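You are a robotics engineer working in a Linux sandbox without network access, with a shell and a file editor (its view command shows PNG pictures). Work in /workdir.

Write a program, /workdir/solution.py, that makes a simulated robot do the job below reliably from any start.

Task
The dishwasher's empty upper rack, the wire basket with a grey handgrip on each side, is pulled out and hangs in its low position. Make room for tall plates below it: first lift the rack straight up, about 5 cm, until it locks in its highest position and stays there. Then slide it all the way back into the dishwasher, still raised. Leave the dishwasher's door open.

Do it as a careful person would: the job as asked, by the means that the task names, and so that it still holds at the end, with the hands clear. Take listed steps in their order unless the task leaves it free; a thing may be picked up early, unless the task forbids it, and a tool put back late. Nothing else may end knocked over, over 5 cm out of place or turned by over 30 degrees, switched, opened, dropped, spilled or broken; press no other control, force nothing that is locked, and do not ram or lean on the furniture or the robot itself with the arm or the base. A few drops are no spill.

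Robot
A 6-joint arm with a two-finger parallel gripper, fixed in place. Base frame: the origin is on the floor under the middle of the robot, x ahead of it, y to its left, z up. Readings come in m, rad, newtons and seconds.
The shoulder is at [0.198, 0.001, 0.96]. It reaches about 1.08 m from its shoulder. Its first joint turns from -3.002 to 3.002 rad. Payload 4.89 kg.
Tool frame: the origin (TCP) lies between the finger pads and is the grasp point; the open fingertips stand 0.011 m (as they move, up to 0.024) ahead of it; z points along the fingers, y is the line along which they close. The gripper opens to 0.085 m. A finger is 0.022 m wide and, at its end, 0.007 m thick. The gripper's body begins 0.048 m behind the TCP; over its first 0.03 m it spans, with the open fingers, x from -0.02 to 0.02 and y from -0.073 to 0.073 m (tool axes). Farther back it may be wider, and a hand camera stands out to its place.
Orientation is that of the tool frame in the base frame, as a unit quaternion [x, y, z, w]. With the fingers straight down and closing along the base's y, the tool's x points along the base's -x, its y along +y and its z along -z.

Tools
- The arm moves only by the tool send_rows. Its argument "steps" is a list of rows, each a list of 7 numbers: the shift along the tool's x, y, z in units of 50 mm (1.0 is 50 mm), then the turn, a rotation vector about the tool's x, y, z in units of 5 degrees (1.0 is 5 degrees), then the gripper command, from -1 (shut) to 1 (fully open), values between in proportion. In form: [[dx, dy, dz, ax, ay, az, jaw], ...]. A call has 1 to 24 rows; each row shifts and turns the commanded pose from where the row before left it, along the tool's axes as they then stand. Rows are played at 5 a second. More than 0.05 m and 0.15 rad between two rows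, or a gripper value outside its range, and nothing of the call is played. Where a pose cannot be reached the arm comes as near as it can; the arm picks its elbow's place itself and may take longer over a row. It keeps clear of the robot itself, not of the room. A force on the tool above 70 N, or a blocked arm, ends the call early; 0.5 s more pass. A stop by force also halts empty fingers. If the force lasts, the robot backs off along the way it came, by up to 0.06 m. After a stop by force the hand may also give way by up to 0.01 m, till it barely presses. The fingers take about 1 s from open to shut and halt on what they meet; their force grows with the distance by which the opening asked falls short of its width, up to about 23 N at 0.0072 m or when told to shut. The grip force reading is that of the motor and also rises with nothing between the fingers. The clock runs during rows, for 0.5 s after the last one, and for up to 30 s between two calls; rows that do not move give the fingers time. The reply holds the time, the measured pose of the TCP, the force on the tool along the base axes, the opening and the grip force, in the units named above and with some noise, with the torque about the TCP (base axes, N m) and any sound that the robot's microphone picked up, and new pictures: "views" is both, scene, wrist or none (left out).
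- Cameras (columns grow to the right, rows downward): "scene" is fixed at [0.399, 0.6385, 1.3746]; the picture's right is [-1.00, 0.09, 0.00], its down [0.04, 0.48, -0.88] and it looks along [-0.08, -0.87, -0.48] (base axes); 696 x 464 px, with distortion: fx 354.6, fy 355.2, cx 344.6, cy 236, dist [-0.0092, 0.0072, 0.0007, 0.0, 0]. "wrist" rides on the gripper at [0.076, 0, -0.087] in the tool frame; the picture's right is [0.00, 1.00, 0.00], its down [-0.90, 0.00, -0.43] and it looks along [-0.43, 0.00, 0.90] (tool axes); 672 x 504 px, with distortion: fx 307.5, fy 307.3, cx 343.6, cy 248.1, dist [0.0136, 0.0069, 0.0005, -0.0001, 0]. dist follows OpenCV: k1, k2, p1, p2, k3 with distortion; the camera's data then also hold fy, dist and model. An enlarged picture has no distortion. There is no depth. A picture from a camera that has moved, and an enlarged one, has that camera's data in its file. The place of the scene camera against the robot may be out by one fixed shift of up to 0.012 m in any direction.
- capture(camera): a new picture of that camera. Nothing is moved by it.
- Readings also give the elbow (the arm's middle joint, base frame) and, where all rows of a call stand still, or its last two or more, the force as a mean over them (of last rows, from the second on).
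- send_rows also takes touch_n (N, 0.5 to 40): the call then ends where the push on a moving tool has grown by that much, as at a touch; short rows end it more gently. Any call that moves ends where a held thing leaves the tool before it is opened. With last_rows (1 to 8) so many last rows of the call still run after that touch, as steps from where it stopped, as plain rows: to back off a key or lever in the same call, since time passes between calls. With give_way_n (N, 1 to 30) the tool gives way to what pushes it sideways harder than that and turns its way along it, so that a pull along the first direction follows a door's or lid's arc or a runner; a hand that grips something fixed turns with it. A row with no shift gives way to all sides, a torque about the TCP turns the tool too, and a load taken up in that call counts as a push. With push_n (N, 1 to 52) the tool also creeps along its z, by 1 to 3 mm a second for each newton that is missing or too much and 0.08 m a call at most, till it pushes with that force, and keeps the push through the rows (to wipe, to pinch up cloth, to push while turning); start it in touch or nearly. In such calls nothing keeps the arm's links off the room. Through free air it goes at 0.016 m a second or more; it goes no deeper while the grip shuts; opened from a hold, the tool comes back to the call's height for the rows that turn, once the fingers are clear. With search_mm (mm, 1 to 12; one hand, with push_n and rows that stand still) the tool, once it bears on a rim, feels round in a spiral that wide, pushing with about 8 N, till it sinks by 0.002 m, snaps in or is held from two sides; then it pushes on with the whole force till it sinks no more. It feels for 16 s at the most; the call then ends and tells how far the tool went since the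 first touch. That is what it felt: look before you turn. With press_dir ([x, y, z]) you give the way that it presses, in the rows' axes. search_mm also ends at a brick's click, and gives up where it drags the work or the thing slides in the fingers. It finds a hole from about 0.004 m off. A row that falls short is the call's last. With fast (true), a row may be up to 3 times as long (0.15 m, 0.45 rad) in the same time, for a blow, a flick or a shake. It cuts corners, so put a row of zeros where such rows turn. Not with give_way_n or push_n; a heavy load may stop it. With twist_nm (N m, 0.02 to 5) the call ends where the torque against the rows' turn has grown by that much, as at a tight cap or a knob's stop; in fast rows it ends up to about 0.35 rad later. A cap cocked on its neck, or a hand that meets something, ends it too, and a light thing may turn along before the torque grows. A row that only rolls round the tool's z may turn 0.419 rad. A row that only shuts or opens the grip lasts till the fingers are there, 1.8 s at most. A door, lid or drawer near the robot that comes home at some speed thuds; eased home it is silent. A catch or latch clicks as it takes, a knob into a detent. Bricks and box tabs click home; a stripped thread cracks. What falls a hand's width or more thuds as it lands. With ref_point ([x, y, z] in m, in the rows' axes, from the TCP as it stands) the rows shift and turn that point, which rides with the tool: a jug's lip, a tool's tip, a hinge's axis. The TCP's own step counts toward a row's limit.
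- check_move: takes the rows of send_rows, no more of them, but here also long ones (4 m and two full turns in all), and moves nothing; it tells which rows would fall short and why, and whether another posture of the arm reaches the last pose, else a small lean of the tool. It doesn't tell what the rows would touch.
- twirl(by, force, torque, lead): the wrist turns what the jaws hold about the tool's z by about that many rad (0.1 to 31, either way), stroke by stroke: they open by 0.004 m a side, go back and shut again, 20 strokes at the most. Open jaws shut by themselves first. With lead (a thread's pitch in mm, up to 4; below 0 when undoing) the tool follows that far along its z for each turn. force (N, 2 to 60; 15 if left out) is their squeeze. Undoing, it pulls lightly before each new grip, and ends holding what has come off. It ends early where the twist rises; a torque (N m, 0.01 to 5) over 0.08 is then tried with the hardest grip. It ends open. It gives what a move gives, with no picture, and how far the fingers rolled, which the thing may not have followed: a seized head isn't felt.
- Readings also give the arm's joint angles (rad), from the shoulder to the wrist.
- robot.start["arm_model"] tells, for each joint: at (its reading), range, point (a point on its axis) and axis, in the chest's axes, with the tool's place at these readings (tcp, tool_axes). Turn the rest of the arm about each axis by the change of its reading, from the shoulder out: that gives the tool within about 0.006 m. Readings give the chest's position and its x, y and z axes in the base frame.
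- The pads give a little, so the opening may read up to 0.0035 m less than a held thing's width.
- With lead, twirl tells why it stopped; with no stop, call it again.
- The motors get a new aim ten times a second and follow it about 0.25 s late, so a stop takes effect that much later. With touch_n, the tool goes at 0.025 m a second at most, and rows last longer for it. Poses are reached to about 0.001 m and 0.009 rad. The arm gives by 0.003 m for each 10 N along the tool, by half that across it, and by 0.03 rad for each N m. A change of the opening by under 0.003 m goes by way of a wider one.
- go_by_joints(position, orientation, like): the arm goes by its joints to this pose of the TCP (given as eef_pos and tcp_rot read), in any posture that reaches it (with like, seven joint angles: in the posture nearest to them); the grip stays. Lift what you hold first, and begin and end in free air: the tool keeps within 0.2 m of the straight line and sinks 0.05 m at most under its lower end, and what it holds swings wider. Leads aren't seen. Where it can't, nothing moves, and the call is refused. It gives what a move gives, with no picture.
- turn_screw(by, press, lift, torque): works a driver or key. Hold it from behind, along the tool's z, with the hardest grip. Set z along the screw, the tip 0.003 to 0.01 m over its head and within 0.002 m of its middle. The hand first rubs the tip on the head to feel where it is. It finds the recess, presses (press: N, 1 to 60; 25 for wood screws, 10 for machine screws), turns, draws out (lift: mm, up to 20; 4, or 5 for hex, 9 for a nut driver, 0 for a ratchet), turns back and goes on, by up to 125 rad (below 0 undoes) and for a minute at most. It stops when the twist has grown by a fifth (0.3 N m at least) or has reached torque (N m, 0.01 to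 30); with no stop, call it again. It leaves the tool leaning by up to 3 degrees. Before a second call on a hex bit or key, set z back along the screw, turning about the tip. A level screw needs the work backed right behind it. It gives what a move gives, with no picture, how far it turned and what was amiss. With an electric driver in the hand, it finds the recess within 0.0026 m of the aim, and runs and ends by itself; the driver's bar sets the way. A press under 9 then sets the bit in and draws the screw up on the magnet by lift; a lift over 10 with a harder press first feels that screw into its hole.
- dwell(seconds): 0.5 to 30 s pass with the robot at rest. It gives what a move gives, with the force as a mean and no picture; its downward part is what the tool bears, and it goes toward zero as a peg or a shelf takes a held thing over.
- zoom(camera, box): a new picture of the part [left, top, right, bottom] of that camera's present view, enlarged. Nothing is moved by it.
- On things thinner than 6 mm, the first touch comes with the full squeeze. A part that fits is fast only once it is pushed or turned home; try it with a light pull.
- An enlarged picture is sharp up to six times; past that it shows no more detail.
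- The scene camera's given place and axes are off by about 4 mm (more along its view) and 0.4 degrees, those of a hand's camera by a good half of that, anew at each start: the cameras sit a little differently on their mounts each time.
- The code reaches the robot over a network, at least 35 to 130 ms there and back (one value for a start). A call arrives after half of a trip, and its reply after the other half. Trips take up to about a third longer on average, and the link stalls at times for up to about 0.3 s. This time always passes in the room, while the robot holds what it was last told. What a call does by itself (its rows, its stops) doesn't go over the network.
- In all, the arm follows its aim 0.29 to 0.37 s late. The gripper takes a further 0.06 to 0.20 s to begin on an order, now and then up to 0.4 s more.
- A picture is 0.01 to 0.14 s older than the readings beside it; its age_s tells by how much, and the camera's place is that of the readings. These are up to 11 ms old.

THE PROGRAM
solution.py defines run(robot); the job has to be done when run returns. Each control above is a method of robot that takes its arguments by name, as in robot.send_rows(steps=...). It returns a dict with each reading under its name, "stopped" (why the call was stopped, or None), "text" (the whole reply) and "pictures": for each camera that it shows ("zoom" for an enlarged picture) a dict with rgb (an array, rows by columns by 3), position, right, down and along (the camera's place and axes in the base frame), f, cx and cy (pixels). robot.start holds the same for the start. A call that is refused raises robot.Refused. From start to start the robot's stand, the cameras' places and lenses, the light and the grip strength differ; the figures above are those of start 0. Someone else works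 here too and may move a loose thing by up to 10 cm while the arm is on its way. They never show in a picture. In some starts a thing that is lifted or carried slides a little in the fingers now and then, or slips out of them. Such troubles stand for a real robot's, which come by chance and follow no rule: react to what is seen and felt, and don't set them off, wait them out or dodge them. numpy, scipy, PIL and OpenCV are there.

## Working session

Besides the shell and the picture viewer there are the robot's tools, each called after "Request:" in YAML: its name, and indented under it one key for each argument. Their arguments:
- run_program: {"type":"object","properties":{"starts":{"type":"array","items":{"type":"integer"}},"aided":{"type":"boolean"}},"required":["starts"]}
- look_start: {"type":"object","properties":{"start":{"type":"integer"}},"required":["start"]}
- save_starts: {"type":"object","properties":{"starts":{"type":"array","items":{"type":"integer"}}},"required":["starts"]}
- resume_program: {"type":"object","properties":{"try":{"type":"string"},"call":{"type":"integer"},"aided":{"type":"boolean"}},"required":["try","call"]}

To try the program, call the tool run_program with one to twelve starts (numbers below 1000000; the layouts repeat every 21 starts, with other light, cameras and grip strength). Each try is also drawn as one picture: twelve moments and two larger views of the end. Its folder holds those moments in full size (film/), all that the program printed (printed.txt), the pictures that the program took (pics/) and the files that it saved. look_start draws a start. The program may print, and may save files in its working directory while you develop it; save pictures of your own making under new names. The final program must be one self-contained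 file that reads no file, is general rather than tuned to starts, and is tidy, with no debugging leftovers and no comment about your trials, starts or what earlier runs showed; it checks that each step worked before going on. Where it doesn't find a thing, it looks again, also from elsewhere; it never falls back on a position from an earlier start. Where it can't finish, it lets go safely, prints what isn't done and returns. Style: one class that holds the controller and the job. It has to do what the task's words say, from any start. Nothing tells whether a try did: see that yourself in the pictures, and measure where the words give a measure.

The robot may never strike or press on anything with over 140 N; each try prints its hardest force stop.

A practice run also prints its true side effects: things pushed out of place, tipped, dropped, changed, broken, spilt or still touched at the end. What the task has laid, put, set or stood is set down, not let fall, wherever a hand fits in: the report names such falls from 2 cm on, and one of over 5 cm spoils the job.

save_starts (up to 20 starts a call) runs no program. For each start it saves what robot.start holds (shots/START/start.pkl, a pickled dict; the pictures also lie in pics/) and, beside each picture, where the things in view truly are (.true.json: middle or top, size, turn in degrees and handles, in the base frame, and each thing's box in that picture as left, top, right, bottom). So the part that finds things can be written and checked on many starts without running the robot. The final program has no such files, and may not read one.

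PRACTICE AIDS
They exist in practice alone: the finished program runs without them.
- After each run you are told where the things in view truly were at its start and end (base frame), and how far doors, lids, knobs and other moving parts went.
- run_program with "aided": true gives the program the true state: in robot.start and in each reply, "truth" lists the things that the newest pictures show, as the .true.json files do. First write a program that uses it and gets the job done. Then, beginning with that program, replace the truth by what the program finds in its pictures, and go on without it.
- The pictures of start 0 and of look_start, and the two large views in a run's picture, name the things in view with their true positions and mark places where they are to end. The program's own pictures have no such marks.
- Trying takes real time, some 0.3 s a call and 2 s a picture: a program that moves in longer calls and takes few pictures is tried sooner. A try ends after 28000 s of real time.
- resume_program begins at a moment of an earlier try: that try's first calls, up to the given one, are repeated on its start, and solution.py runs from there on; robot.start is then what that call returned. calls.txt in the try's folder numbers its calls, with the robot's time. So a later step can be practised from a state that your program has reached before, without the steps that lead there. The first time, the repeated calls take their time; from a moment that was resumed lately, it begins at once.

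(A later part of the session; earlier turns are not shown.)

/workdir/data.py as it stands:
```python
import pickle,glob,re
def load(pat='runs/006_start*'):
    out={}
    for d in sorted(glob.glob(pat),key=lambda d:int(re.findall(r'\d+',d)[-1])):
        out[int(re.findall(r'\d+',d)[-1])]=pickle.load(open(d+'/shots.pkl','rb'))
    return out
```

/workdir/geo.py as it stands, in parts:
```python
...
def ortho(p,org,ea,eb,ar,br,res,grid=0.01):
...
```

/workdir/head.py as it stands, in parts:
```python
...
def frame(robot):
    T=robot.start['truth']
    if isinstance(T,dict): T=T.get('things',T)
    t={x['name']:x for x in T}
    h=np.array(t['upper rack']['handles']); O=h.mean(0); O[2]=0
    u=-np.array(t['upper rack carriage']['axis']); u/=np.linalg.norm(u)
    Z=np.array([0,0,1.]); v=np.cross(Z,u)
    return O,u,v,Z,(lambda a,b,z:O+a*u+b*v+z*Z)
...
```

View /workdir/pics/a.png

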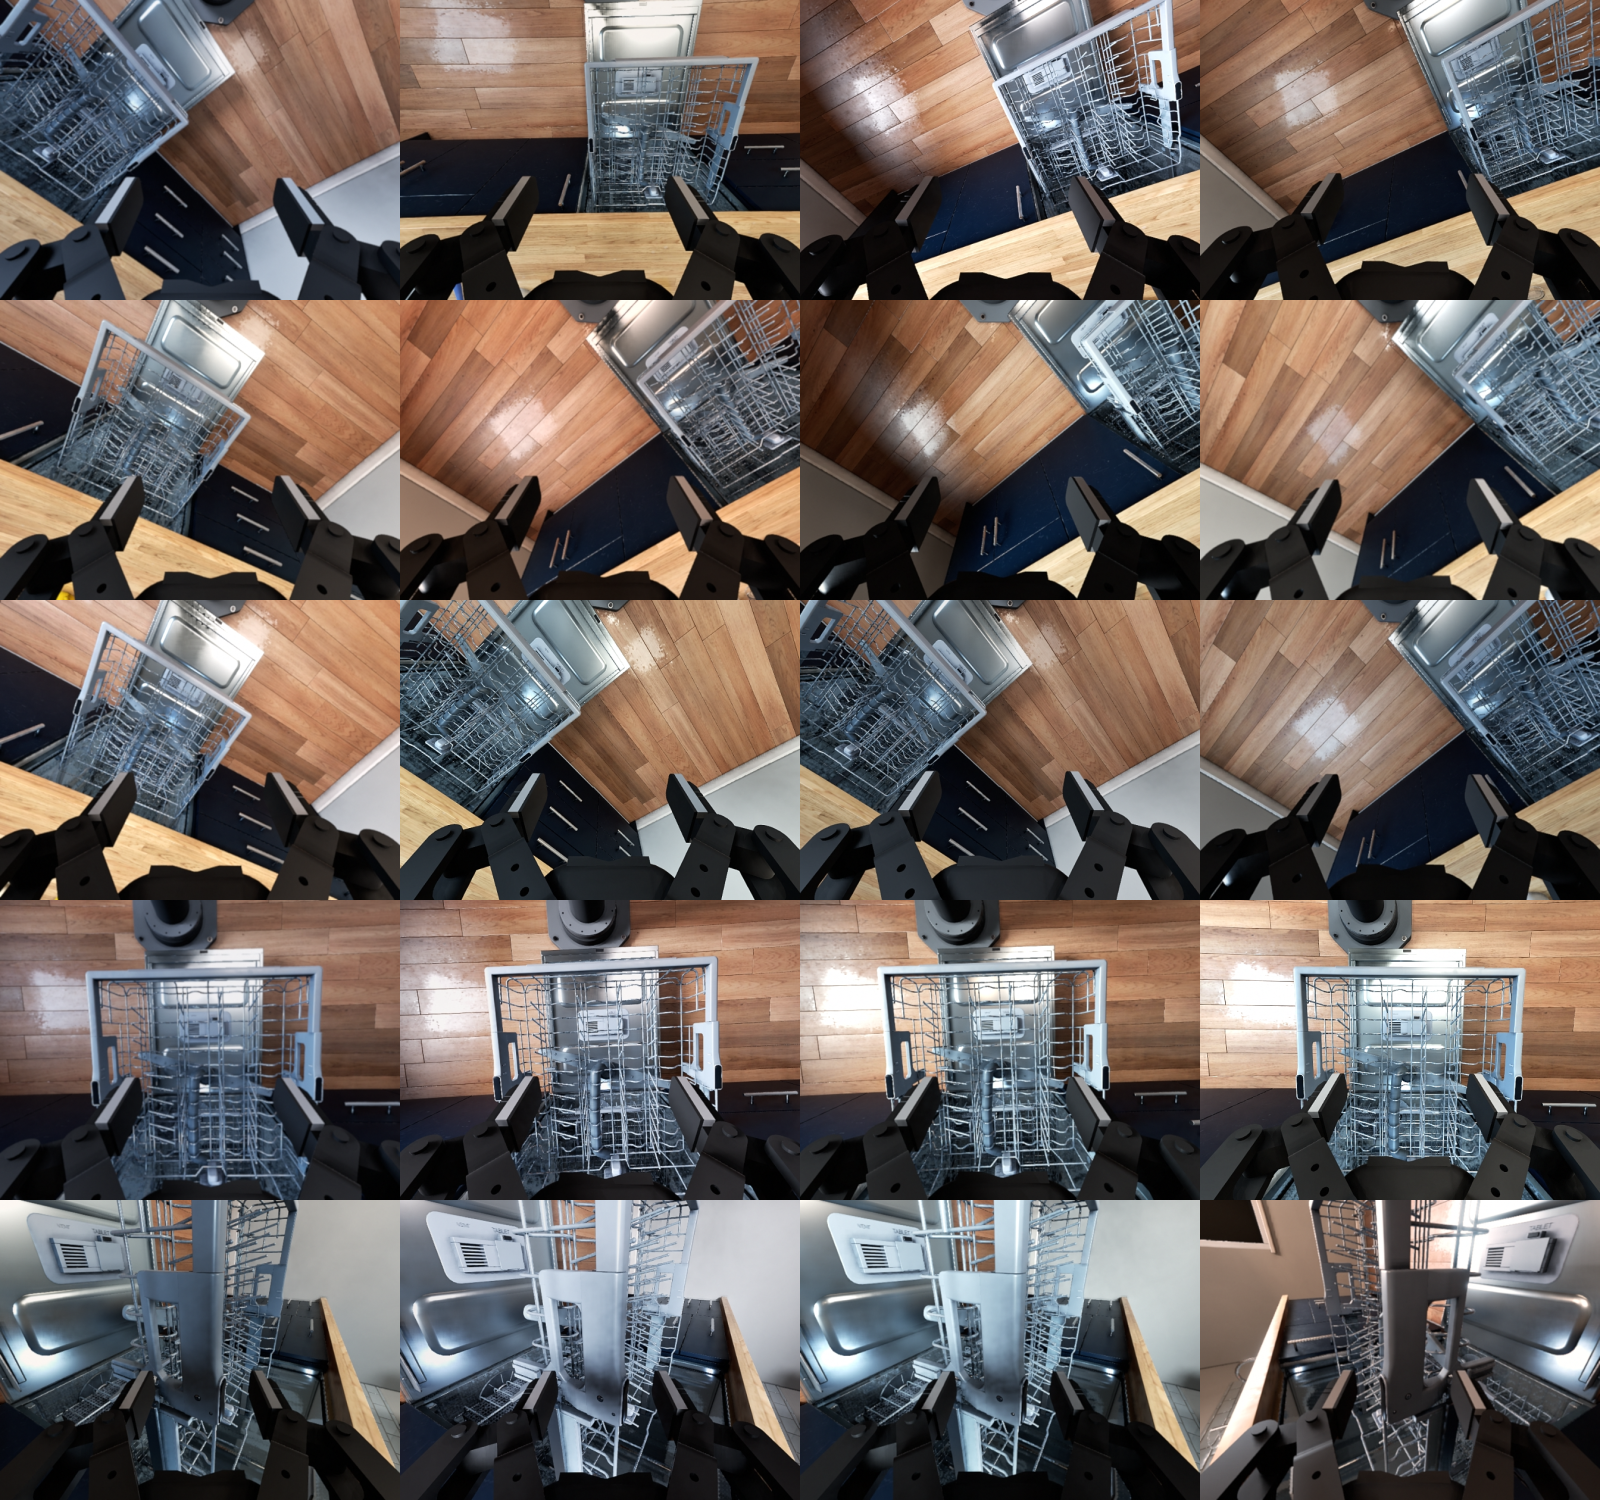

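```bash
cd /workdir; cat > coarse.py <<'E'
import numpy as np,cv2,time
from geo import proj as project
UP=np.array([0,0,1.])
def clear(pic,px):
    h,w=pic['rgb'].shape[:2]
    x=(px[...,0]-pic['cx'])/pic['f']; y=(px[...,1]-pic['cy'])/pic['f']
    return (px[...,0]>2)&(px[...,0]<w-3)&(px[...,1]>2)&(px[...,1]<h-3)&(y<0.15)
def channels(pic):
    rgb=cv2.GaussianBlur(pic['rgb'].astype(np.float32),(0,0),0.6)
    lum=rgb.mean(2)
    return np.dstack([np.log(lum+25),(rgb[...,0]-rgb[...,2])/(rgb[...,0]+rgb[...,2]+30)])
def shift(a,du,dv):
    return np.roll(a,(-du,-dv),(0,1))
def search(pic,heights=(0.68,),cell=0.003,half=0.62,dbg=None):
    ch=channels(pic); best=[]
    n=int(half/cell); g=np.arange(-n,n+1)*cell
    c=lambda m:int(round(m/cell))
    for z in heights:
        look=pic['along']-0.25*pic['down']
        mid=pic['position']+look*(z-pic['position'][2])/look[2]
        X=mid+g[:,None,None]*[1,0,0]+g[None,:,None]*[0,1,0]
        px=project(pic,X).astype(np.float32)
        seen=clear(pic,px)&((X-pic['position'])@pic['along']>0.05)
        bev=cv2.remap(ch,px[...,0],px[...,1],cv2.INTER_LINEAR)
        gx=cv2.Sobel(bev,cv2.CV_32F,0,1,scale=1/8); gy=cv2.Sobel(bev,cv2.CV_32F,1,0,scale=1/8)
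        a=(gx*gx).sum(2); b=(gy*gy).sum(2); ab=(gx*gy).sum(2)
        e=a+b
        plastic=seen/(1+(e/0.06**2)**2)*np.clip((0.16-bev[...,1])/0.1,0,1)*np.clip((bev[...,0]-np.log(55))/0.3,0,1)
        k=seen/(e+0.05**2)
        maps=np.dstack([plastic,(a-b)*k,2*ab*k,seen]).astype(np.float32)
        if dbg is not None: dbg.append(plastic)
        for yaw in np.radians(np.arange(0,180,2.0)):
            co,si=np.cos(yaw),np.sin(yaw)
            M=np.array([[co,si,n-n*co-n*si],[-si,co,n+n*si-n*co]])
            r=cv2.warpAffine(maps,M,maps.shape[:2],flags=cv2.INTER_LINEAR|cv2.WARP_INVERSE_MAP)
            lean=r[...,1]*np.cos(2*yaw)+r[...,2]*np.sin(2*yaw)
            bars=[]
            for axis,edge in ((0,np.maximum(lean,0)),(1,np.maximum(-lean,0))):
                K=lambda m:np.ones((m,1) if axis==0 else (1,m),np.uint8)
                near=cv2.dilate(edge,K(3)); far=cv2.dilate(edge,K(9))
                R=lambda a,s:np.roll(a,s,axis)
                bar=r[...,0]*np.sqrt(np.maximum(R(near,3)*R(far,-6),R(near,-3)*R(far,6)))
                bar=cv2.dilate(bar,K(2))+0.12*(1-r[...,3])
                bars.append(cv2.blur(bar,(c(0.48),1) if axis==0 else (1,c(0.22))))
            for s in (1,-1):
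                sc=np.cbrt(np.maximum(shift(bars[0],c(-0.203*s),0)*shift(bars[1],c(-0.085*s),c(-0.252*s))*shift(bars[1],c(-0.085*s),c(0.247*s)),0))
                i,j=np.unravel_index(sc.argmax(),sc.shape)
                p=mid+g[i]*np.array([co,si,0])+g[j]*np.array([-si,co,0])
                best.append((float(sc[i,j]),p,yaw+(s<0)*np.pi))
    best.sort(key=lambda b:-b[0])
    return best
if __name__=='__main__':
    from data import load
    D=load()
    for k,d in D.items():
        O,u,v=d['truth']; ty=np.arctan2(u[1],u[0]); line='%2d'%k
        for name,pic in (('s0',d['survey0']),('s1',d['survey1']),('top',d['top'])):
            t=time.time(); B=search(pic)
            ok=lambda b:np.linalg.norm((b[1]-O)[:2])<0.04 and abs((b[2]-ty+np.pi)%(2*np.pi)-np.pi)<0.15
            good=[b for b in B if ok(b)]; bad=[b for b in B if not ok(b)]
            line+=' | %s good %.2f bad %.2f err %3.0f %4.1f'%(name,good[0][0] if good else 0,bad[0][0],1000*np.linalg.norm((B[0][1]-O)[:2]),np.degrees((B[0][2]-ty+np.pi)%(2*np.pi)-np.pi))
        print(line,'%.1fs'%(time.time()-t))
E
python3 coarse.py
```

```text
 1 | s0 good 0.61 bad 0.40 err   2 -1.0 | s1 good 0.74 bad 0.48 err   2 -1.0 | top good 0.57 bad 0.34 err   3 -1.0 0.8s
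 4 | s0 good 0.81 bad 0.56 err   5  1.0 | s1 good 0.83 bad 0.48 err   6  1.0 | top good 0.62 bad 0.35 err   5  1.0 0.8s
 5 | s0 good 0.77 bad 0.46 err   4 -1.0 | s1 good 0.75 bad 0.45 err   6 -1.0 | top good 0.71 bad 0.37 err   4 -1.0 0.8s
 6 | s0 good 0.33 bad 0.34 err  47 89.0 | s1 good 0.78 bad 0.52 err   3 -1.0 | top good 0.52 bad 0.34 err   2 -1.0 0.8s
 7 | s0 good 0.82 bad 0.52 err   8  1.0 | s1 good 0.75 bad 0.50 err   8  1.0 | top good 0.70 bad 0.42 err   8  1.0 0.8s
 8 | s0 good 0.36 bad 0.45 err  51 91.0 | s1 good 0.73 bad 0.47 err   3  1.0 | top good 0.48 bad 0.33 err   7 -1.0 0.8s
 9 | s0 good 0.29 bad 0.28 err  15  1.0 | s1 good 0.66 bad 0.41 err  13 -1.0 | top good 0.58 bad 0.37 err   7 -1.0 0.8s
11 | s0 good 0.33 bad 0.40 err  87 91.0 | s1 good 0.80 bad 0.53 err   5  1.0 | top good 0.73 bad 0.43 err   5  1.0 0.8s
13 | s0 good 0.83 bad 0.53 err   3  1.0 | s1 good 0.82 bad 0.54 err   4  1.0 | top good 0.71 bad 0.40 err   2  1.0 0.8s
15 | s0 good 0.40 bad 0.39 err   4 -1.0 | s1 good 0.76 bad 0.52 err   4  1.0 | top good 0.52 bad 0.33 err   5  1.0 0.8s
18 | s0 good 0.48 bad 0.33 err   6 -1.0 | s1 good 0.75 bad 0.49 err  11 -1.0 | top good 0.53 bad 0.35 err   5  1.0 0.8s
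20 | s0 good 0.35 bad 0.33 err   4  1.0 | s1 good 0.66 bad 0.43 err   2  1.0 | top good 0.39 bad 0.33 err   1  1.0 0.8s
```

```bash
cd /workdir; python3 -c "
from data import *
from geo import *
import coarse
D=load()
rows=[]
for k,n in ((20,'top'),(8,'top'),(9,'survey1')):
    dbg=[];p=D[k][n];coarse.search(p,dbg=dbg)
    rows.append(np.vstack([cv2.resize(p['rgb'][:,:,::-1],(500,375),interpolation=cv2.INTER_AREA),cv2.cvtColor(cv2.resize((dbg[0]*255).astype(np.uint8),(500,500)),8)[:400]]))
cv2.imwrite('pics/a.png',np.hstack(rows))
# mean rectified top view
acc=[]
for k,d in D.items():
    O,u,v=d['truth']; acc.append(ortho(d['top'],O+0.68*Z,v,u,(-0.29,0.29),(-0.24,0.11),0.0005,0.02).astype(float))
cv2.imwrite('pics/b.png',np.mean(acc,0).astype(np.uint8))
"
```

```text
(no output)
```

View /workdir/pics/a.png

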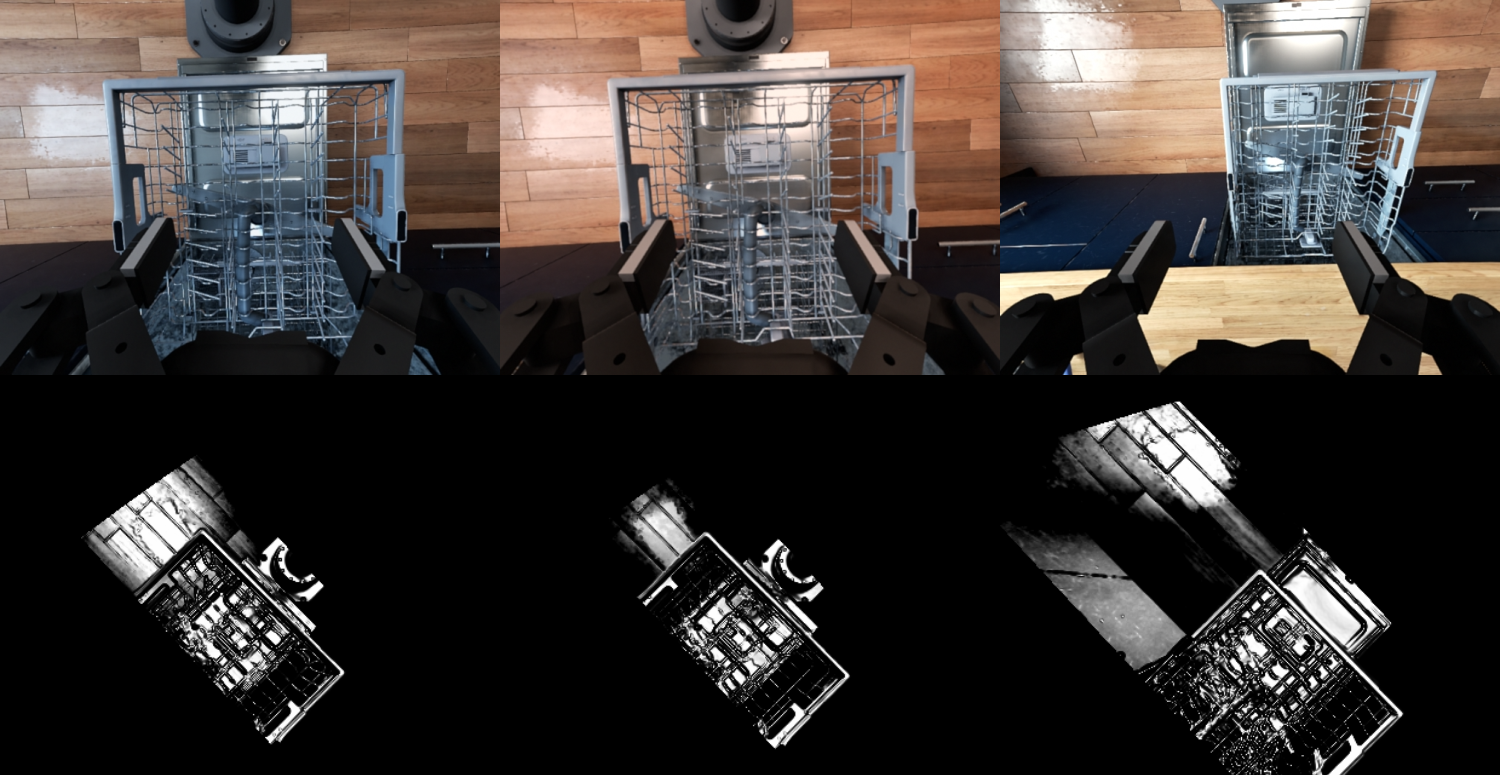

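```bash
cd /workdir; cat > solution.py <<'E'
"""Raise a dishwasher's upper rack until it locks, then slide it home.

The rack is found by its grey U-shaped rim in the hand camera. One finger goes
through the slot of a handgrip, so the lift does not hang on friction. The shut
fingers then push the rack in by its front panel.

A rack pose is [x, y, z, yaw]: the point midway between the handgrips, level
with the top of the rim. The rack's own axes are u (into the dishwasher),
v (to the left) and up. All lengths are in metres.
"""
import itertools

import cv2
import numpy as np
from scipy.spatial.transform import Rotation

UP = np.array([0.0, 0.0, 1.0])

# The rack's measures, in its own axes. Side -1 is the right one, +1 the left.
RIM_HEIGHTS = np.arange(0.64, 0.761, 0.02)      # above the floor, where the rim is sought
RIM_DEPTH = 0.021
FRONT_OUTER, FRONT_INNER = -0.210, -0.195
RAIL_FACES = {-1: (-0.260, -0.245), 1: (0.254, 0.238)}     # outer, inner
GRIP_FACES = {-1: (-0.2605, -0.2435), 1: (0.2595, 0.2425)}
GRIP_FRONT, GRIP_BOTTOM = -0.065, -0.087
SLOT_FRONT, SLOT_BACK, SLOT_TOP, SLOT_BOTTOM = -0.039, 0.045, -0.0375, -0.073
BUTTON_FRONT, BUTTON_BACK, BUTTON_TOP, BUTTON_HALF_WIDTH = 0.035, 0.087, 0.008, 0.0065
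PANEL_FACE, PANEL_BOTTOM, PANEL_ENDS = -0.217, -0.036, (-0.167, 0.165)
LIFT, RUN = 0.055, 0.505                        # strokes of the height adjuster and the runners

# The gripper.
FULL_OPENING = 0.085
NOSE = np.array([-0.011, 0.0, 0.022])           # leading edge of the shut fingertips, tool axes
FINGER_TIP = np.array([0.011, 0.0, 0.024])      # their edge nearest the top of the picture
GRIP_PITCH = np.radians(28)                     # below level, as the finger enters the slot
GRIP_OPENING = 0.066
GRIP_WIDTH = 0.042                              # the handgrip's bar, taken at that pitch
STANDOFF = 0.08

ATTEMPTS = 3


# ---------------------------------------------------------------- geometry

def unit(vector):
    return vector / np.linalg.norm(vector)


def heading(angle):
    return np.array([np.cos(angle), np.sin(angle), 0.0])


def rack_axes(rack):
    """Rows: the rack's u, v and up in the base frame."""
    return np.array([heading(rack[3]), heading(rack[3] + np.pi / 2), UP])


def on_rack(rack, points):
    """Points in the rack's axes, given in the base frame."""
    return rack[:3] + np.asarray(points) @ rack_axes(rack)


def shifted(rack, change):
    """The rack pose changed by [u, v, up, yaw]."""
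    return np.append(on_rack(rack, change[:3]), rack[3] + change[3])


def orientation(z, x):
    """The rotation matrix with this z axis and with its x axis nearest to x."""
    z = unit(z)
    x = unit(x - z * (x @ z))
    return np.column_stack([x, np.cross(z, x), z])


def project(picture, points):
    """Pixels (column, row) of points in the base frame."""
    rays = points - picture["position"]
    depth = np.maximum(rays @ picture["along"], 1e-3)
    x, y = rays @ picture["right"] / depth, rays @ picture["down"] / depth
    k1, k2, p1, p2, k3 = picture.get("dist", np.zeros(5))
    r2 = x * x + y * y
    gain = 1 + r2 * (k1 + r2 * (k2 + r2 * k3))
    x, y = (x * gain + 2 * p1 * x * y + p2 * (r2 + 2 * x * x),
            y * gain + 2 * p2 * x * y + p1 * (r2 + 2 * y * y))
    return np.stack([picture["f"] * x + picture["cx"],
                     picture.get("fy", picture["f"]) * y + picture["cy"]], axis=-1)


# ---------------------------------------------------------------- the rack's edges

def line(u, v, z):
    """An edge along one of the rack's axes: that coordinate is given as a pair."""
    return np.array(np.broadcast_arrays(u, v, z), float).T


def button_edges(side):
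    middle = np.mean(GRIP_FACES[side])
    across = (middle - BUTTON_HALF_WIDTH + 0.002, middle + BUTTON_HALF_WIDTH - 0.002)
    along = (BUTTON_FRONT + 0.005, BUTTON_BACK - 0.005)
    return ([line(along, middle + s * BUTTON_HALF_WIDTH, BUTTON_TOP) for s in (-1, 1)]
            + [line(u, across, BUTTON_TOP) for u in (BUTTON_FRONT, BUTTON_BACK)])


def slot_edges(v):
    """The slot and the plate round it, on one face of a handgrip."""
    return [line((SLOT_FRONT + 0.005, SLOT_BACK), v, SLOT_TOP),
            line(SLOT_FRONT, v, (SLOT_BOTTOM + 0.005, SLOT_TOP - 0.005)),
            line((GRIP_FRONT + 0.005, 0.03), v, GRIP_BOTTOM),
            line(GRIP_FRONT, v, (GRIP_BOTTOM + 0.005, -RIM_DEPTH))]


def edges_from_above():
    edges = [line(FRONT_INNER, (-0.23, 0.225), 0)]
    for side, panel_end in zip((-1, 1), PANEL_ENDS):
        (outer, inner), rail = RAIL_FACES[side], (FRONT_INNER + 0.01, GRIP_FRONT - 0.005)
        edges += [line(FRONT_OUTER, (panel_end + side * 0.005, inner), 0),
                  line(rail, outer, 0), line(rail, inner, 0), line(rail, inner, -RIM_DEPTH)]
        edges += [line((GRIP_FRONT, 0.01), v, 0) for v in GRIP_FACES[side]]
        edges += slot_edges(GRIP_FACES[side][1]) + button_edges(side)
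    return edges


def edges_from_side(side):
    outer, inner = GRIP_FACES[side]
    return slot_edges(outer) + [line((GRIP_FRONT, 0.01), inner, 0),
                                line((SLOT_FRONT + 0.01, SLOT_BACK - 0.01), inner, SLOT_BOTTOM)]


def edges_from_front():
    edges = [line(PANEL_FACE, PANEL_ENDS, PANEL_BOTTOM), line(FRONT_OUTER, (-0.25, 0.245), 0)]
    for side, panel_end in zip((-1, 1), PANEL_ENDS):
        outer, inner = RAIL_FACES[side]
        edges += [line(FRONT_OUTER, (panel_end + side * 0.005, inner), -RIM_DEPTH),
                  line(PANEL_FACE, panel_end, (PANEL_BOTTOM + 0.002, -0.002)),
                  line(FRONT_OUTER + 0.005, outer, (-RIM_DEPTH + 0.002, -0.002))]
    return edges


# ---------------------------------------------------------------- vision

def prepare(picture, finger_tip):
    """The picture, with log brightness and redness as channels and the last row free of fingers."""
    rgb = cv2.GaussianBlur(picture["rgb"].astype(np.float32), (0, 0), 0.6)
    redness = (rgb[..., 0] - rgb[..., 2]) / (rgb[..., 0] + rgb[..., 2] + 30)
    return dict(picture, channels=np.dstack([np.log(rgb.mean(axis=2) + 25), redness]),
                last_row=min(project(picture, finger_tip)[1], len(rgb) - 3))


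def in_view(picture, pixels):
    column, row = pixels[..., 0], pixels[..., 1]
    return ((column > 2) & (column < picture["rgb"].shape[1] - 3)
            & (row > 2) & (row < picture["last_row"]))


def sample(picture, pixels):
    """The channels at an array of pixels."""
    flat = pixels.reshape(len(pixels), -1, 2).astype(np.float32)
    values = cv2.remap(picture["channels"], flat, None, cv2.INTER_LINEAR,
                       borderMode=cv2.BORDER_REPLICATE)
    return values.reshape(pixels.shape)


def plan_view(picture, middle, offsets):
    """Maps over a level plane: smooth grey, edge direction (two parts) and what is in view."""
    pixels = project(picture, middle + offsets[:, None, None] * [1, 0, 0]
                     + offsets[None, :, None] * [0, 1, 0])
    seen, plan = in_view(picture, pixels), sample(picture, pixels)
    dx = cv2.Sobel(plan, cv2.CV_32F, 0, 1, scale=1 / 8)
    dy = cv2.Sobel(plan, cv2.CV_32F, 1, 0, scale=1 / 8)
    xx, yy, xy = (dx * dx).sum(axis=2), (dy * dy).sum(axis=2), (dx * dy).sum(axis=2)
    smooth = 1 / (1 + ((xx + yy) / 0.06 ** 2) ** 2)
    not_wood = np.clip((0.16 - plan[..., 1]) / 0.1, 0, 1)
    not_dark = np.clip((plan[..., 0] - np.log(55)) / 0.3, 0, 1)
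    weight = seen / (xx + yy + 0.05 ** 2)
    return np.dstack([seen * smooth * not_wood * not_dark,
                      (xx - yy) * weight, 2 * xy * weight, seen]).astype(np.float32)


def bar_map(grey, edge, seen, axis, length):
    """How much each cell looks like the middle of a grey bar that has an edge on either side."""
    def spread(values, cells):
        return cv2.dilate(values, np.ones((cells, 1) if axis == 0 else (1, cells), np.uint8))

    edge = np.maximum(edge, 0)
    near, far = spread(edge, 3), spread(edge, 11)
    flanked = np.maximum(np.roll(near, 3, axis) * np.roll(far, -7, axis),
                         np.roll(near, -3, axis) * np.roll(far, 7, axis))
    bar = spread(grey * np.sqrt(flanked), 2) + 0.12 * (1 - seen)
    return np.maximum(cv2.blur(bar, (length, 1) if axis == 0 else (1, length)), 0)


def rim_candidates(picture, bearing, cell=0.003, count=200):
    """(score, rack pose) of the best matches of the rim, best first; bearing is the rough yaw."""
    def cells(length):
        return int(round(length / cell))

    offsets = np.arange(-count, count + 1) * cell
    sight = picture["along"] - 0.3 * picture["down"]
    found = []
    for height in RIM_HEIGHTS:
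        middle = picture["position"] + sight * (height - picture["position"][2]) / sight[2]
        maps = plan_view(picture, middle, offsets)
        for yaw in bearing + np.radians(np.arange(-70, 71, 2)):
            c, s = np.cos(yaw), np.sin(yaw)
            turn = np.array([[c, s, count * (1 - c - s)], [-s, c, count * (1 + s - c)]])
            grey, cosine, sine, seen = cv2.split(cv2.warpAffine(
                maps, turn, maps.shape[:2], flags=cv2.INTER_LINEAR | cv2.WARP_INVERSE_MAP))
            across = cosine * np.float32(np.cos(2 * yaw)) + sine * np.float32(np.sin(2 * yaw))
            score = np.roll(bar_map(grey, across, seen, 0, cells(0.48)),
                            -cells((FRONT_OUTER + FRONT_INNER) / 2), 0)
            sides = bar_map(grey, -across, seen, 1, cells(0.22))
            for faces in RAIL_FACES.values():
                score = score * np.roll(sides, (cells(0.085), -cells(np.mean(faces))), (0, 1))
            i, j = np.unravel_index(score.argmax(), score.shape)
            rack = shifted(np.append(middle, yaw), [offsets[i], offsets[j], 0, 0])
            found.append((float(np.cbrt(score[i, j])), rack))
    return sorted(found, key=lambda match: -match[0])


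def edge_pieces(edges, length=0.02, points=7):
    """The edges cut into short pieces, each a row of points."""
    pieces = []
    for start, end in edges:
        count = max(1, round(np.linalg.norm(end - start) / length))
        pieces.append(np.linspace(start, end, count * points).reshape(count, points, 3))
    return np.concatenate(pieces)


def fit_edges(picture, rack, edges, spans, steps=6):
    """The rack pose whose edges best meet the picture's, and how well they do (0 to 1).

    Each row of spans is a change [u, v, up, yaw] that is searched both ways.
    """
    pieces, spans = edge_pieces(edges), np.array(spans, float)
    grid = np.array(list(itertools.product(np.linspace(-1, 1, 2 * steps + 1), repeat=len(spans))))
    for scale in (1, 0.35, 0.1):
        pixels = project(picture, on_rack(rack, pieces))
        seen = in_view(picture, pixels).all(axis=1)
        if seen.mean() < 0.5:
            return rack, 0.0
        shown, pixels = pieces[seen], pixels[seen]
        normals = (pixels[:, -1] - pixels[:, 0])[:, ::-1] * [1, -1]
        normals /= np.linalg.norm(normals, axis=1, keepdims=True) + 1e-9
        changes = grid @ spans * scale
        # How far each change would move each piece across itself, in quarter pixels.
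        slopes = [((project(picture, on_rack(shifted(rack, 1e-3 * axis), shown)) - pixels)
                   .mean(axis=1) * normals).sum(axis=1) / 1e-3 for axis in np.eye(4)]
        moves = np.rint(4 * changes @ slopes).astype(int)
        reach = np.abs(moves).max() + 16
        across = np.arange(-reach - 2, reach + 3)[:, None] / 4
        profiles = sample(picture, pixels[:, :, None] + across * normals[:, None, None]).mean(axis=1)
        contrast = np.linalg.norm(profiles[:, 4:] - profiles[:, :-4], axis=2)
        strength = contrast / (cv2.dilate(contrast, np.ones((1, 25), np.uint8)) + 0.02)
        scores = strength[np.arange(len(shown)), moves + reach].mean(axis=1)
        rack = shifted(rack, changes[scores.argmax()])
    return rack, float(scores.max())


def buttons_show(picture, rack):
    """Whether both black release buttons are seen where this rack pose puts them."""
    for faces in GRIP_FACES.values():
        button = line(np.linspace(BUTTON_FRONT + 0.008, BUTTON_BACK - 0.008, 9),
                      np.mean(faces), BUTTON_TOP)
        grip = line(np.linspace(GRIP_FRONT, 0.01, 9), np.mean(faces), 0)
        pixels = project(picture, on_rack(rack, [button, grip]))
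        dark, grey = sample(picture, pixels)[..., 0].mean(axis=1)
        if not in_view(picture, pixels).all() or grey - dark < 0.5:
            return False
    return True


def fit_rim(picture, candidates):
    """The rack pose that the edges and the buttons bear out, or None."""
    spans = np.diag([0.015, 0.012, 0.018, np.radians(2)])
    fits = [fit_edges(picture, rack, edges_from_above(), spans) for _, rack in candidates[:5]]
    rack, quality = max(fits, key=lambda fit: fit[1])
    return rack if quality > 0.55 and buttons_show(picture, rack) else None
E
cp solution.py vis.py; cat > t_vis.py <<'E'
import numpy as np,time,sys
from scipy.spatial.transform import Rotation as Rot
import vis as S
from data import load
D=load()
def prep(p):
    R=Rot.from_quat(p['rot']).as_matrix(); return S.prepare(p,np.array(p['tcp'])+R@np.array([0.011,0,0.011]))
for k,d in D.items():
    O,u,v=d['truth']; T=np.array([O[0],O[1],0.68,np.arctan2(u[1],u[0])]); line='%2d'%k
    err=lambda r:'%5.1f %5.1f %5.1f %5.2f'%(*(1000*S.rack_axes(T)@(r-T)[:3]),np.degrees(r[3]-T[3]))
    for name in ('survey1','top'):
        p=prep(d[name]); t=time.time()
        C=S.rim_candidates(p,np.arctan2(p['down'][1],p['down'][0]))
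        fits=[S.fit_edges(p,r,S.edges_from_above(),np.diag([0.015,0.012,0.018,np.radians(2)])) for _,r in C[:5]]
        r,q=max(fits,key=lambda f:f[1])
        line+=' | c%.2f %s q %.2f (%s) b%d'%(C[0][0],err(r),q,' '.join('%.0f'%(100*f[1]) for f in fits),S.buttons_show(p,r))
    s=d['s']; p=prep(d['side'])
    if p['tcp'][2]<0.75:
        r,q=S.fit_edges(p,T,S.edges_from_side(s),[[0.015,0,0,0],[0,-s*0.015*np.sin(S.GRIP_PITCH),0.015*np.cos(S.GRIP_PITCH),0]],steps=15)
        line+=' | %d %s q%.2f'%(s,err(r),q)
    print(line,'%.1fs'%(time.time()-t))
E
python3 t_vis.py
```

```text
 1 | c0.72  -3.0   1.6   5.2 -0.18 q 0.72 (72 72 63 71 66) b1 | c0.68   1.1   2.8   4.2 -0.32 q 0.76 (67 67 69 76 61) b0 2.5s
 4 | c0.84   3.3  -1.3   2.0 -0.14 q 0.79 (79 78 63 63 79) b0 | c0.71   2.3  -4.0  -0.3 -0.14 q 0.78 (69 69 77 78 61) b0 | -1  -1.5  -4.3  -8.1  0.00 q0.58 2.6s
 5 | c0.76  -2.3  -0.1   1.0 -0.25 q 0.67 (66 67 66 67 60) b1 | c0.78  -3.2  -6.6  -9.8 -0.20 q 0.67 (67 67 65 66 45) b0 | -1  -2.6  -2.9  -5.4  0.00 q0.65 2.5s
 6 | c0.80  -1.9   2.7  -2.0 -0.15 q 0.77 (77 77 77 77 77) b1 | c0.72  -1.6   2.5  -3.8 -0.26 q 0.77 (77 77 69 62 62) b0 2.5s
 7 | c0.76  -3.1   3.1   5.7  0.29 q 0.72 (62 72 72 63 72) b1 | c0.71  -0.0   4.6   1.8  0.23 q 0.75 (75 75 63 64 62) b0 2.6s
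 8 | c0.75  -2.3  -1.0   0.9 -0.22 q 0.77 (77 77 77 72 66) b1 | c0.58  -0.8  -1.6   0.3 -0.22 q 0.75 (67 66 74 75 52) b0 | 1  -3.1   2.6  -4.9  0.00 q0.63 2.6s
 9 | c0.77   1.1  -6.1   1.7 -0.36 q 0.68 (65 62 68 68 61) b1 | c0.77   0.9  -3.6  -0.6 -0.42 q 0.68 (65 65 63 68 55) b0 | -1  -2.0  -3.6  -6.7  0.00 q0.62 2.7s
11 | c0.82  -1.3  -6.3   1.0 -0.14 q 0.74 (73 74 62 60 62) b1 | c0.75   1.2  -4.8   0.4 -0.35 q 0.77 (77 77 77 66 74) b0 | 1  -0.4  -0.2   0.3  0.00 q0.57 2.5s
13 | c0.82  -5.9  -3.1   1.2 -0.17 q 0.72 (72 72 65 72 72) b1 | c0.71  -3.6  -2.4   1.0 -0.15 q 0.77 (77 65 77 65 77) b0 | -1  -5.0   6.1  11.5  0.00 q0.52 2.5s
15 | c0.77   4.0   0.2  -6.4 -0.20 q 0.77 (77 77 77 77 74) b1 | c0.75   1.8   0.7  -9.3 -0.23 q 0.74 (74 65 73 65 44) b0 2.5s
18 | c0.77  -2.7  -7.1  -4.3 -0.23 q 0.76 (76 76 76 76 76) b1 | c0.66  -3.2  -4.2  -4.2 -0.36 q 0.75 (75 75 71 57 75) b0 2.5s
20 | c0.68  -0.7   1.8  -1.2 -0.23 q 0.78 (77 77 77 77 78) b1 | c0.56  -2.6   7.1 -12.8 -0.11 q 0.69 (69 61 61 62 48) b0 | -1  -3.0  -0.4  -0.8  0.00 q0.54 2.5s
```

```bash
cd /workdir; cat > ov.py <<'E'
import numpy as np,cv2
from scipy.spatial.transform import Rotation as Rot
import vis as S
def prep(p):
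    R=Rot.from_quat(p['rot']).as_matrix(); return S.prepare(p,np.array(p['tcp'])+R@np.array([0.011,0,0.011]))
def over(p,racks,edges,box,sc=2,gain=1.0):
    im=np.clip(p['rgb'][box[1]:box[3],box[0]:box[2],::-1]*gain,0,255).astype(np.uint8); im=cv2.resize(im,None,fx=sc,fy=sc,interpolation=cv2.INTER_CUBIC)
    for r,col in zip(racks,[(0,255,0),(0,0,255)]):
        for e in edges:
            X=np.linspace(e[0],e[1],max(3,int(np.linalg.norm(e[1]-e[0])/0.006)))
            for q in (S.project(p,S.on_rack(r,X))-box[:2]+0.5)*sc-0.5:
                cv2.circle(im,(int(round(q[0])),int(round(q[1]))),1,col,-1)
    return im
E
python3 -c "
from ov import *
from data import load
D=load(); ims=[]
for k in (4,5,13,8,11,20):
    d=D[k];O,u,v=d['truth']; T=np.array([O[0],O[1],0.68,np.arctan2(u[1],u[0])]);s=d['s'];p=prep(d['side'])
    r,q=S.fit_edges(p,T,S.edges_from_side(s),[[0.015,0,0,0],[0,-s*0.015*np.sin(S.GRIP_PITCH),0.015*np.cos(S.GRIP_PITCH),0]],steps=15)
    ims.append(over(p,[T,r],S.edges_from_side(s),(220,90,420,350) if s<0 else (270,90,470,350),2))
cv2.imwrite('pics/a.png',np.vstack([np.hstack(ims[:3]),np.hstack(ims[3:])]))
"
```

```text
(no output)
```

View /workdir/pics/a.png

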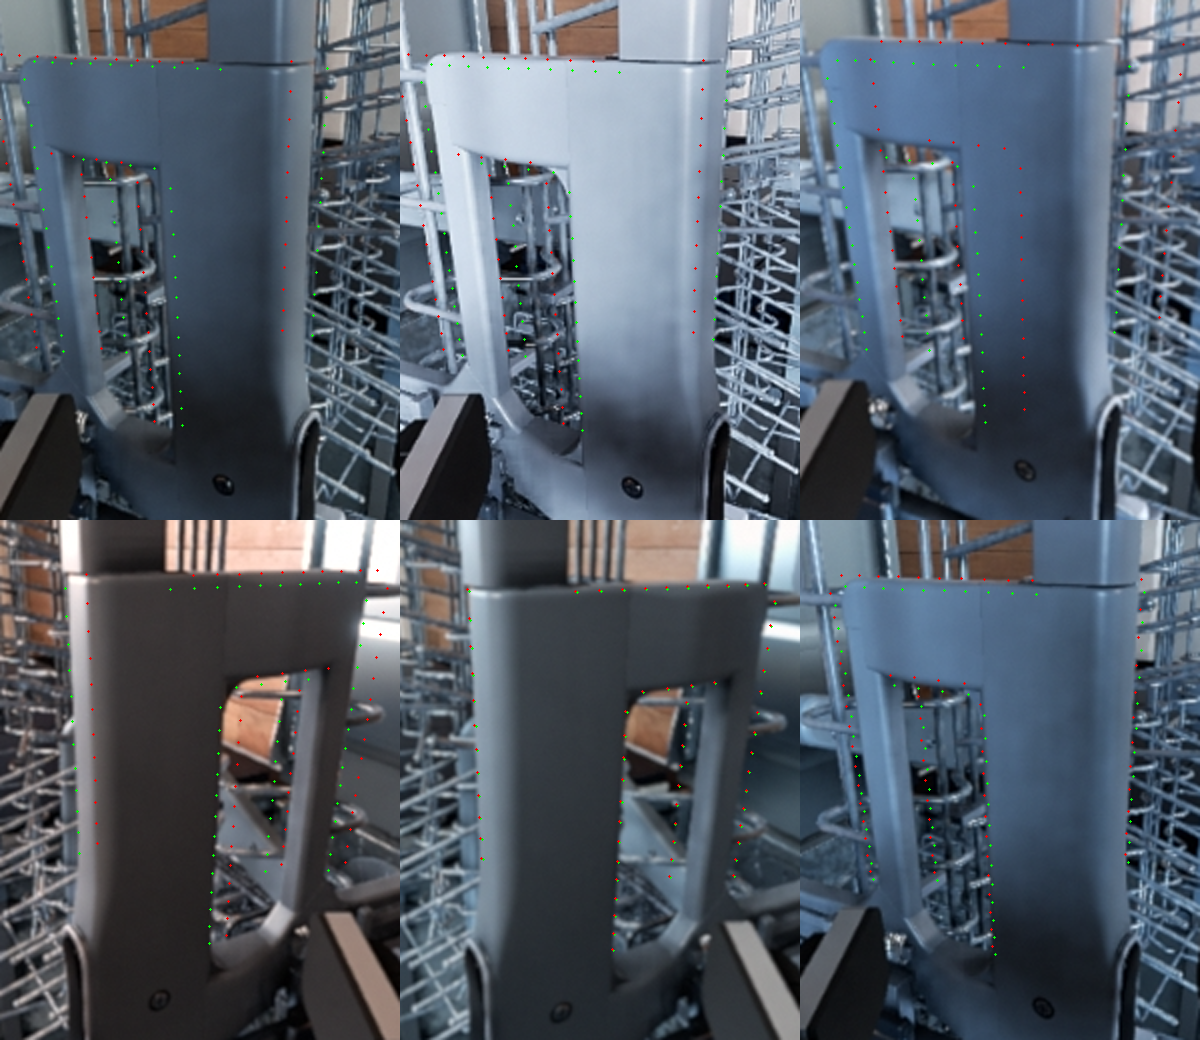

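```bash
cd /workdir; python3 - <<'E'
s=open('vis.py').read()
a=s.index('def slot_edges(v)'); b=s.index('# ---------------------------------------------------------------- vision')
s=s[:a]+'''def seen_from_above():
    """(edges, faces): lines along which the rack shows contrast, and along which it is plain."""
    edges = [line(FRONT_INNER, (-0.23, 0.225), 0)]
    faces = [line((FRONT_OUTER + FRONT_INNER) / 2, (-0.24, 0.24), 0)]
    for side, panel_end in zip((-1, 1), PANEL_ENDS):
        (outer, inner), plate = RAIL_FACES[side], GRIP_FACES[side][1]
        rail, grip = (FRONT_INNER + 0.01, GRIP_FRONT - 0.005), (GRIP_FRONT + 0.005, 0.01)
        edges += [line(FRONT_OUTER, (panel_end + side * 0.005, inner), 0),
                  line(rail, outer, 0), line(rail, inner, 0), line(rail, inner, -RIM_DEPTH),
                  line(grip, GRIP_FACES[side][0], 0), line(grip, plate, 0),
                  line((SLOT_FRONT + 0.005, SLOT_BACK), plate, SLOT_TOP),
                  line(GRIP_FRONT, plate, (GRIP_BOTTOM + 0.005, -RIM_DEPTH))]
        edges += button_edges(side)
        faces += [line(rail, (outer + inner) / 2, 0), line(grip, np.mean(GRIP_FACES[side]), 0),
                  line(grip, plate, SLOT_TOP / 2)]
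    return edges, faces


def seen_from_front():
    """(edges, faces) of the front panel and the rim beside it."""
    edges = [line(PANEL_FACE, PANEL_ENDS, PANEL_BOTTOM), line(FRONT_OUTER, (-0.25, 0.245), 0)]
    faces = [line(PANEL_FACE, (-0.15, 0.15), PANEL_BOTTOM * part) for part in (0.25, 0.75)]
    for side, panel_end in zip((-1, 1), PANEL_ENDS):
        outer, inner = RAIL_FACES[side]
        edges += [line(FRONT_OUTER, (panel_end + side * 0.005, inner), -RIM_DEPTH),
                  line(PANEL_FACE, panel_end, (PANEL_BOTTOM + 0.002, -0.002)),
                  line(FRONT_OUTER + 0.005, outer, (-RIM_DEPTH + 0.002, -0.002))]
    return edges, faces


'''+s[b:]
a=s.index('def edge_pieces('); b=s.index('def buttons_show')
s=s[:a]+'''def pieces_of(lines, length=0.02, points=7):
    """The lines cut into short pieces, each a row of points."""
    pieces = []
    for start, end in lines:
        count = max(1, round(np.linalg.norm(end - start) / length))
        pieces.append(np.linspace(start, end, count * points).reshape(count, points, 3))
    return np.concatenate(pieces)


def agreement(picture, rack, pieces, is_edge, changes, blur):
    """For each change of the rack pose, how well the pieces then suit the picture (0 to 1)."""
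    pixels = project(picture, on_rack(rack, pieces))
    seen = in_view(picture, pixels).all(axis=1)
    if seen.mean() < 0.7:
        return np.zeros(len(changes))
    pieces, pixels, is_edge = pieces[seen], pixels[seen], is_edge[seen]
    normals = (pixels[:, -1] - pixels[:, 0])[:, ::-1] * [1, -1]
    normals /= np.linalg.norm(normals, axis=1, keepdims=True) + 1e-9

    # How far each change moves each piece across itself, in quarter pixels.
    slopes = [((project(picture, on_rack(shifted(rack, 1e-3 * axis), pieces)) - pixels)
               .mean(axis=1) * normals).sum(axis=1) / 1e-3 for axis in np.eye(4)]
    moves = np.rint(4 * changes @ slopes).astype(int)
    reach = np.abs(moves).max() + 16

    across = np.arange(-reach - 2, reach + 3)[:, None] / 4
    profiles = sample(picture, pixels[:, :, None] + across * normals[:, None, None])
    steps = profiles[:, :, 4:] - profiles[:, :, :-4]
    contrast = np.linalg.norm(steps.mean(axis=1), axis=2)
    sharp = contrast / (cv2.dilate(contrast, np.ones((1, 25), np.uint8)) + 0.02)
    plain = 1 / (1 + (np.linalg.norm(steps, axis=3).mean(axis=1) / 0.05) ** 2)
    suits = gaussian_filter1d(np.where(is_edge[:, None], sharp, plain), 4 * blur, axis=1)
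    return suits[np.arange(len(pieces)), moves + reach].mean(axis=1)


def fit_pose(picture, rack, model, spans, steps):
    """The rack pose that best suits the picture, and how well it does (0 to 1).

    Each row of spans is a change [u, v, up, yaw] that is searched both ways, coarse to fine.
    """
    edges, faces = map(pieces_of, model)
    pieces = np.concatenate([edges, faces])
    is_edge = np.arange(len(pieces)) < len(edges)
    grid = np.array(list(itertools.product(np.linspace(-1, 1, 2 * steps + 1), repeat=len(spans))))
    for scale in (1, 0.4, 0.1):
        changes = grid @ spans * scale
        scores = agreement(picture, rack, pieces, is_edge, changes, blur=scale)
        rack = shifted(rack, changes[scores.argmax()])
    return rack, float(scores.max())


'''+s[b:]
a=s.index('def fit_rim')
s=s[:a]+'''def fit_rim(picture, rack):
    """fit_pose for a look from above, with the widest search along the line of sight."""
    sight = rack_axes(rack) @ unit(on_rack(rack, [-0.1, 0, 0]) - picture["position"])
    spans = np.array([[0.012, 0, 0, 0], [0, 0.012, 0, 0], [*(0.03 * sight), 0], [0, 0, 0, 0.035]])
    return fit_pose(picture, rack, seen_from_above(), spans, steps=6)
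'''
s=s.replace('from scipy.spatial','from scipy.ndimage import gaussian_filter1d\nfrom scipy.spatial')
open('vis.py','w').write(s)
E
cat > t_vis.py <<'E'
import numpy as np,time,sys,pickle
from ov import *
from data import load
D=load(); res={}
for k,d in D.items():
    O,u,v=d['truth']; T=np.array([O[0],O[1],0.68,np.arctan2(u[1],u[0])]); line='%2d'%k
    err=lambda r:'%5.1f %5.1f %5.1f %5.2f'%(*(1000*S.rack_axes(T)@(r-T)[:3]),np.degrees(r[3]-T[3]))
    for name in ('survey1','top'):
        p=prep(d[name]); t=time.time()
        if name=='top': p['last_row']=345
        C=S.rim_candidates(p,np.arctan2(p['down'][1],p['down'][0]))
        fits=[S.fit_rim(p,r) for _,r in C[:5]]
        r,q=max(fits,key=lambda f:f[1]); res[k,name]=r
        line+=' | c%.2f %s q %.2f (%s) b%d'%(C[0][0],err(r),q,' '.join('%.0f'%(100*f[1]) for f in fits),S.buttons_show(p,r))
    print(line,'%.1fs'%(time.time()-t))
# per-edge residuals
E=S.seen_from_above()[0]
for name in ('top',):
  for e in E:
    offs=[];st=[]
    for k,d in D.items():
        p=prep(d[name]);r=res[k,name];px=S.project(p,S.on_rack(r,np.linspace(e[0],e[1],20)))
        n=(px[-1]-px[0])[::-1]*[1,-1];n/=np.linalg.norm(n); n*=np.sign(n[np.argmax(abs(n))])
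        a=np.arange(-12,13)/4; pr=S.sample(p,px[:,None]+a[:,None]*n).mean(0); c=np.linalg.norm(pr[4:]-pr[:-4],axis=1)
        offs.append(a[2:-2][c.argmax()]);st.append(c.max())
    print(np.round(e[0],3),np.round(e[1],3),'med %.2f sd %.2f str %.2f'%(np.median(offs),np.std(offs),np.median(st)))
E
python3 t_vis.py
```

```text
 1 | c0.72  -3.1   1.6   6.1 -0.25 q 0.77 (77 77 77 77 76) b1 | c0.69   0.8   2.9   4.0 -0.34 q 0.81 (81 81 80 81 81) b1 2.9s
 4 | c0.84   3.1  -1.1   2.4 -0.18 q 0.84 (84 84 84 84 84) b0 | c0.71   3.0  -3.9   0.5 -0.19 q 0.81 (75 79 80 81 75) b1 3.1s
 5 | c0.76  -2.0   0.7   2.2 -0.28 q 0.75 (75 75 75 75 75) b1 | c0.78   0.7  -0.5   2.0 -0.48 q 0.76 (75 76 76 75 73) b1 3.0s
 6 | c0.80  -1.6   2.9  -2.4 -0.20 q 0.81 (81 81 81 81 81) b1 | c0.72  -4.9   8.8 -15.5 -0.16 q 0.77 (77 76 76 76 68) b0 2.9s
 7 | c0.76  -3.1   2.4   6.7  0.33 q 0.78 (77 78 78 78 78) b1 | c0.71  -0.2   4.8   1.8  0.33 q 0.81 (81 81 81 81 81) b1 3.0s
 8 | c0.75  -2.1  -0.9   1.5 -0.18 q 0.81 (81 81 81 81 81) b1 | c0.58  -0.6  -1.6   0.9 -0.26 q 0.80 (80 80 80 80 73) b1 3.1s
 9 | c0.77   1.1  -5.9   1.4 -0.41 q 0.75 (75 75 75 75 71) b1 | c0.77   1.2  -3.2  -0.1 -0.26 q 0.75 (75 75 75 75 75) b1 3.0s
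11 | c0.82  -1.4  -6.4   0.6 -0.13 q 0.80 (80 80 80 66 68) b1 | c0.75   1.0  -4.3   0.9 -0.24 q 0.83 (83 83 83 83 82) b1 3.0s
13 | c0.82  -5.7  -2.8   1.3 -0.17 q 0.78 (78 78 78 78 78) b1 | c0.71  -3.9  -2.2   1.0 -0.08 q 0.83 (83 83 83 82 83) b1 2.9s
15 | c0.77   4.2   0.2  -6.4 -0.17 q 0.82 (81 81 81 82 80) b1 | c0.75   1.9   0.9  -9.0 -0.20 q 0.78 (78 73 78 73 55) b1 3.0s
18 | c0.77  -2.4  -6.7  -4.4 -0.25 q 0.81 (81 81 81 81 81) b1 | c0.66  -3.3  -3.8  -4.0 -0.16 q 0.81 (81 81 80 73 81) b1 2.9s
20 | c0.68  -0.4   1.9  -0.5 -0.32 q 0.81 (81 81 81 81 81) b1 | c0.56   0.6   0.7  -1.8 -0.16 q 0.78 (75 78 75 75 61) b1 2.8s
[-0.195 -0.23   0.   ] [-0.195  0.225  0.   ] med 0.50 sd 0.32 str 0.33
[-0.21  -0.172  0.   ] [-0.21  -0.245  0.   ] med -0.75 sd 0.43 str 0.14
[-0.185 -0.26   0.   ] [-0.07 -0.26  0.  ] med 0.62 sd 0.93 str 0.05
[-0.185 -0.245  0.   ] [-0.07  -0.245  0.   ] med 0.50 sd 0.54 str 0.27
[-0.185 -0.245 -0.021] [-0.07  -0.245 -0.021] med 0.12 sd 0.78 str 0.38
[-0.06 -0.26  0.  ] [ 0.01 -0.26  0.  ] med 0.25 sd 0.27 str 0.10
[-0.06  -0.244  0.   ] [ 0.01  -0.244  0.   ] med -1.12 sd 1.12 str 0.18
[-0.034 -0.244 -0.038] [ 0.045 -0.244 -0.038] med -0.75 sd 0.31 str 0.28
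[-0.065 -0.244 -0.082] [-0.065 -0.244 -0.021] med -1.25 sd 0.67 str 0.31
[ 0.04  -0.258  0.008] [ 0.082 -0.258  0.008] med -0.25 sd 0.60 str 0.59
[ 0.04  -0.246  0.008] [ 0.082 -0.246  0.008] med -0.62 sd 0.98 str 0.63
[ 0.035 -0.256  0.008] [ 0.035 -0.248  0.008] med -1.50 sd 0.75 str 0.53
[ 0.087 -0.256  0.008] [ 0.087 -0.248  0.008] med -0.38 sd 1.19 str 0.58
[-0.21  0.17  0.  ] [-0.21   0.238  0.   ] med -1.25 sd 0.46 str 0.13
[-0.185  0.254  0.   ] [-0.07   0.254  0.   ] med -0.25 sd 0.68 str 0.10
[-0.185  0.238  0.   ] [-0.07   0.238  0.   ] med -0.25 sd 0.94 str 0.18
[-0.185  0.238 -0.021] [-0.07   0.238 -0.021] med 0.50 sd 0.76 str 0.11
[-0.06  0.26  0.  ] [0.01 0.26 0.  ] med 0.00 sd 0.77 str 0.19
[-0.06   0.242  0.   ] [0.01  0.242 0.   ] med -0.25 sd 1.05 str 0.12
[-0.034  0.242 -0.038] [ 0.045  0.242 -0.038] med 0.00 sd 0.20 str 0.25
[-0.065  0.242 -0.082] [-0.065  0.242 -0.021] med -2.38 sd 0.77 str 0.14
[0.04  0.244 0.008] [0.082 0.244 0.008] med 1.00 sd 0.55 str 0.67
[0.04  0.258 0.008] [0.082 0.258 0.008] med 0.38 sd 0.48 str 0.65
[0.035 0.246 0.008] [0.035 0.256 0.008] med -1.75 sd 1.37 str 0.50
[0.087 0.246 0.008] [0.087 0.256 0.008] med -1.12 sd 1.27 str 0.57
```

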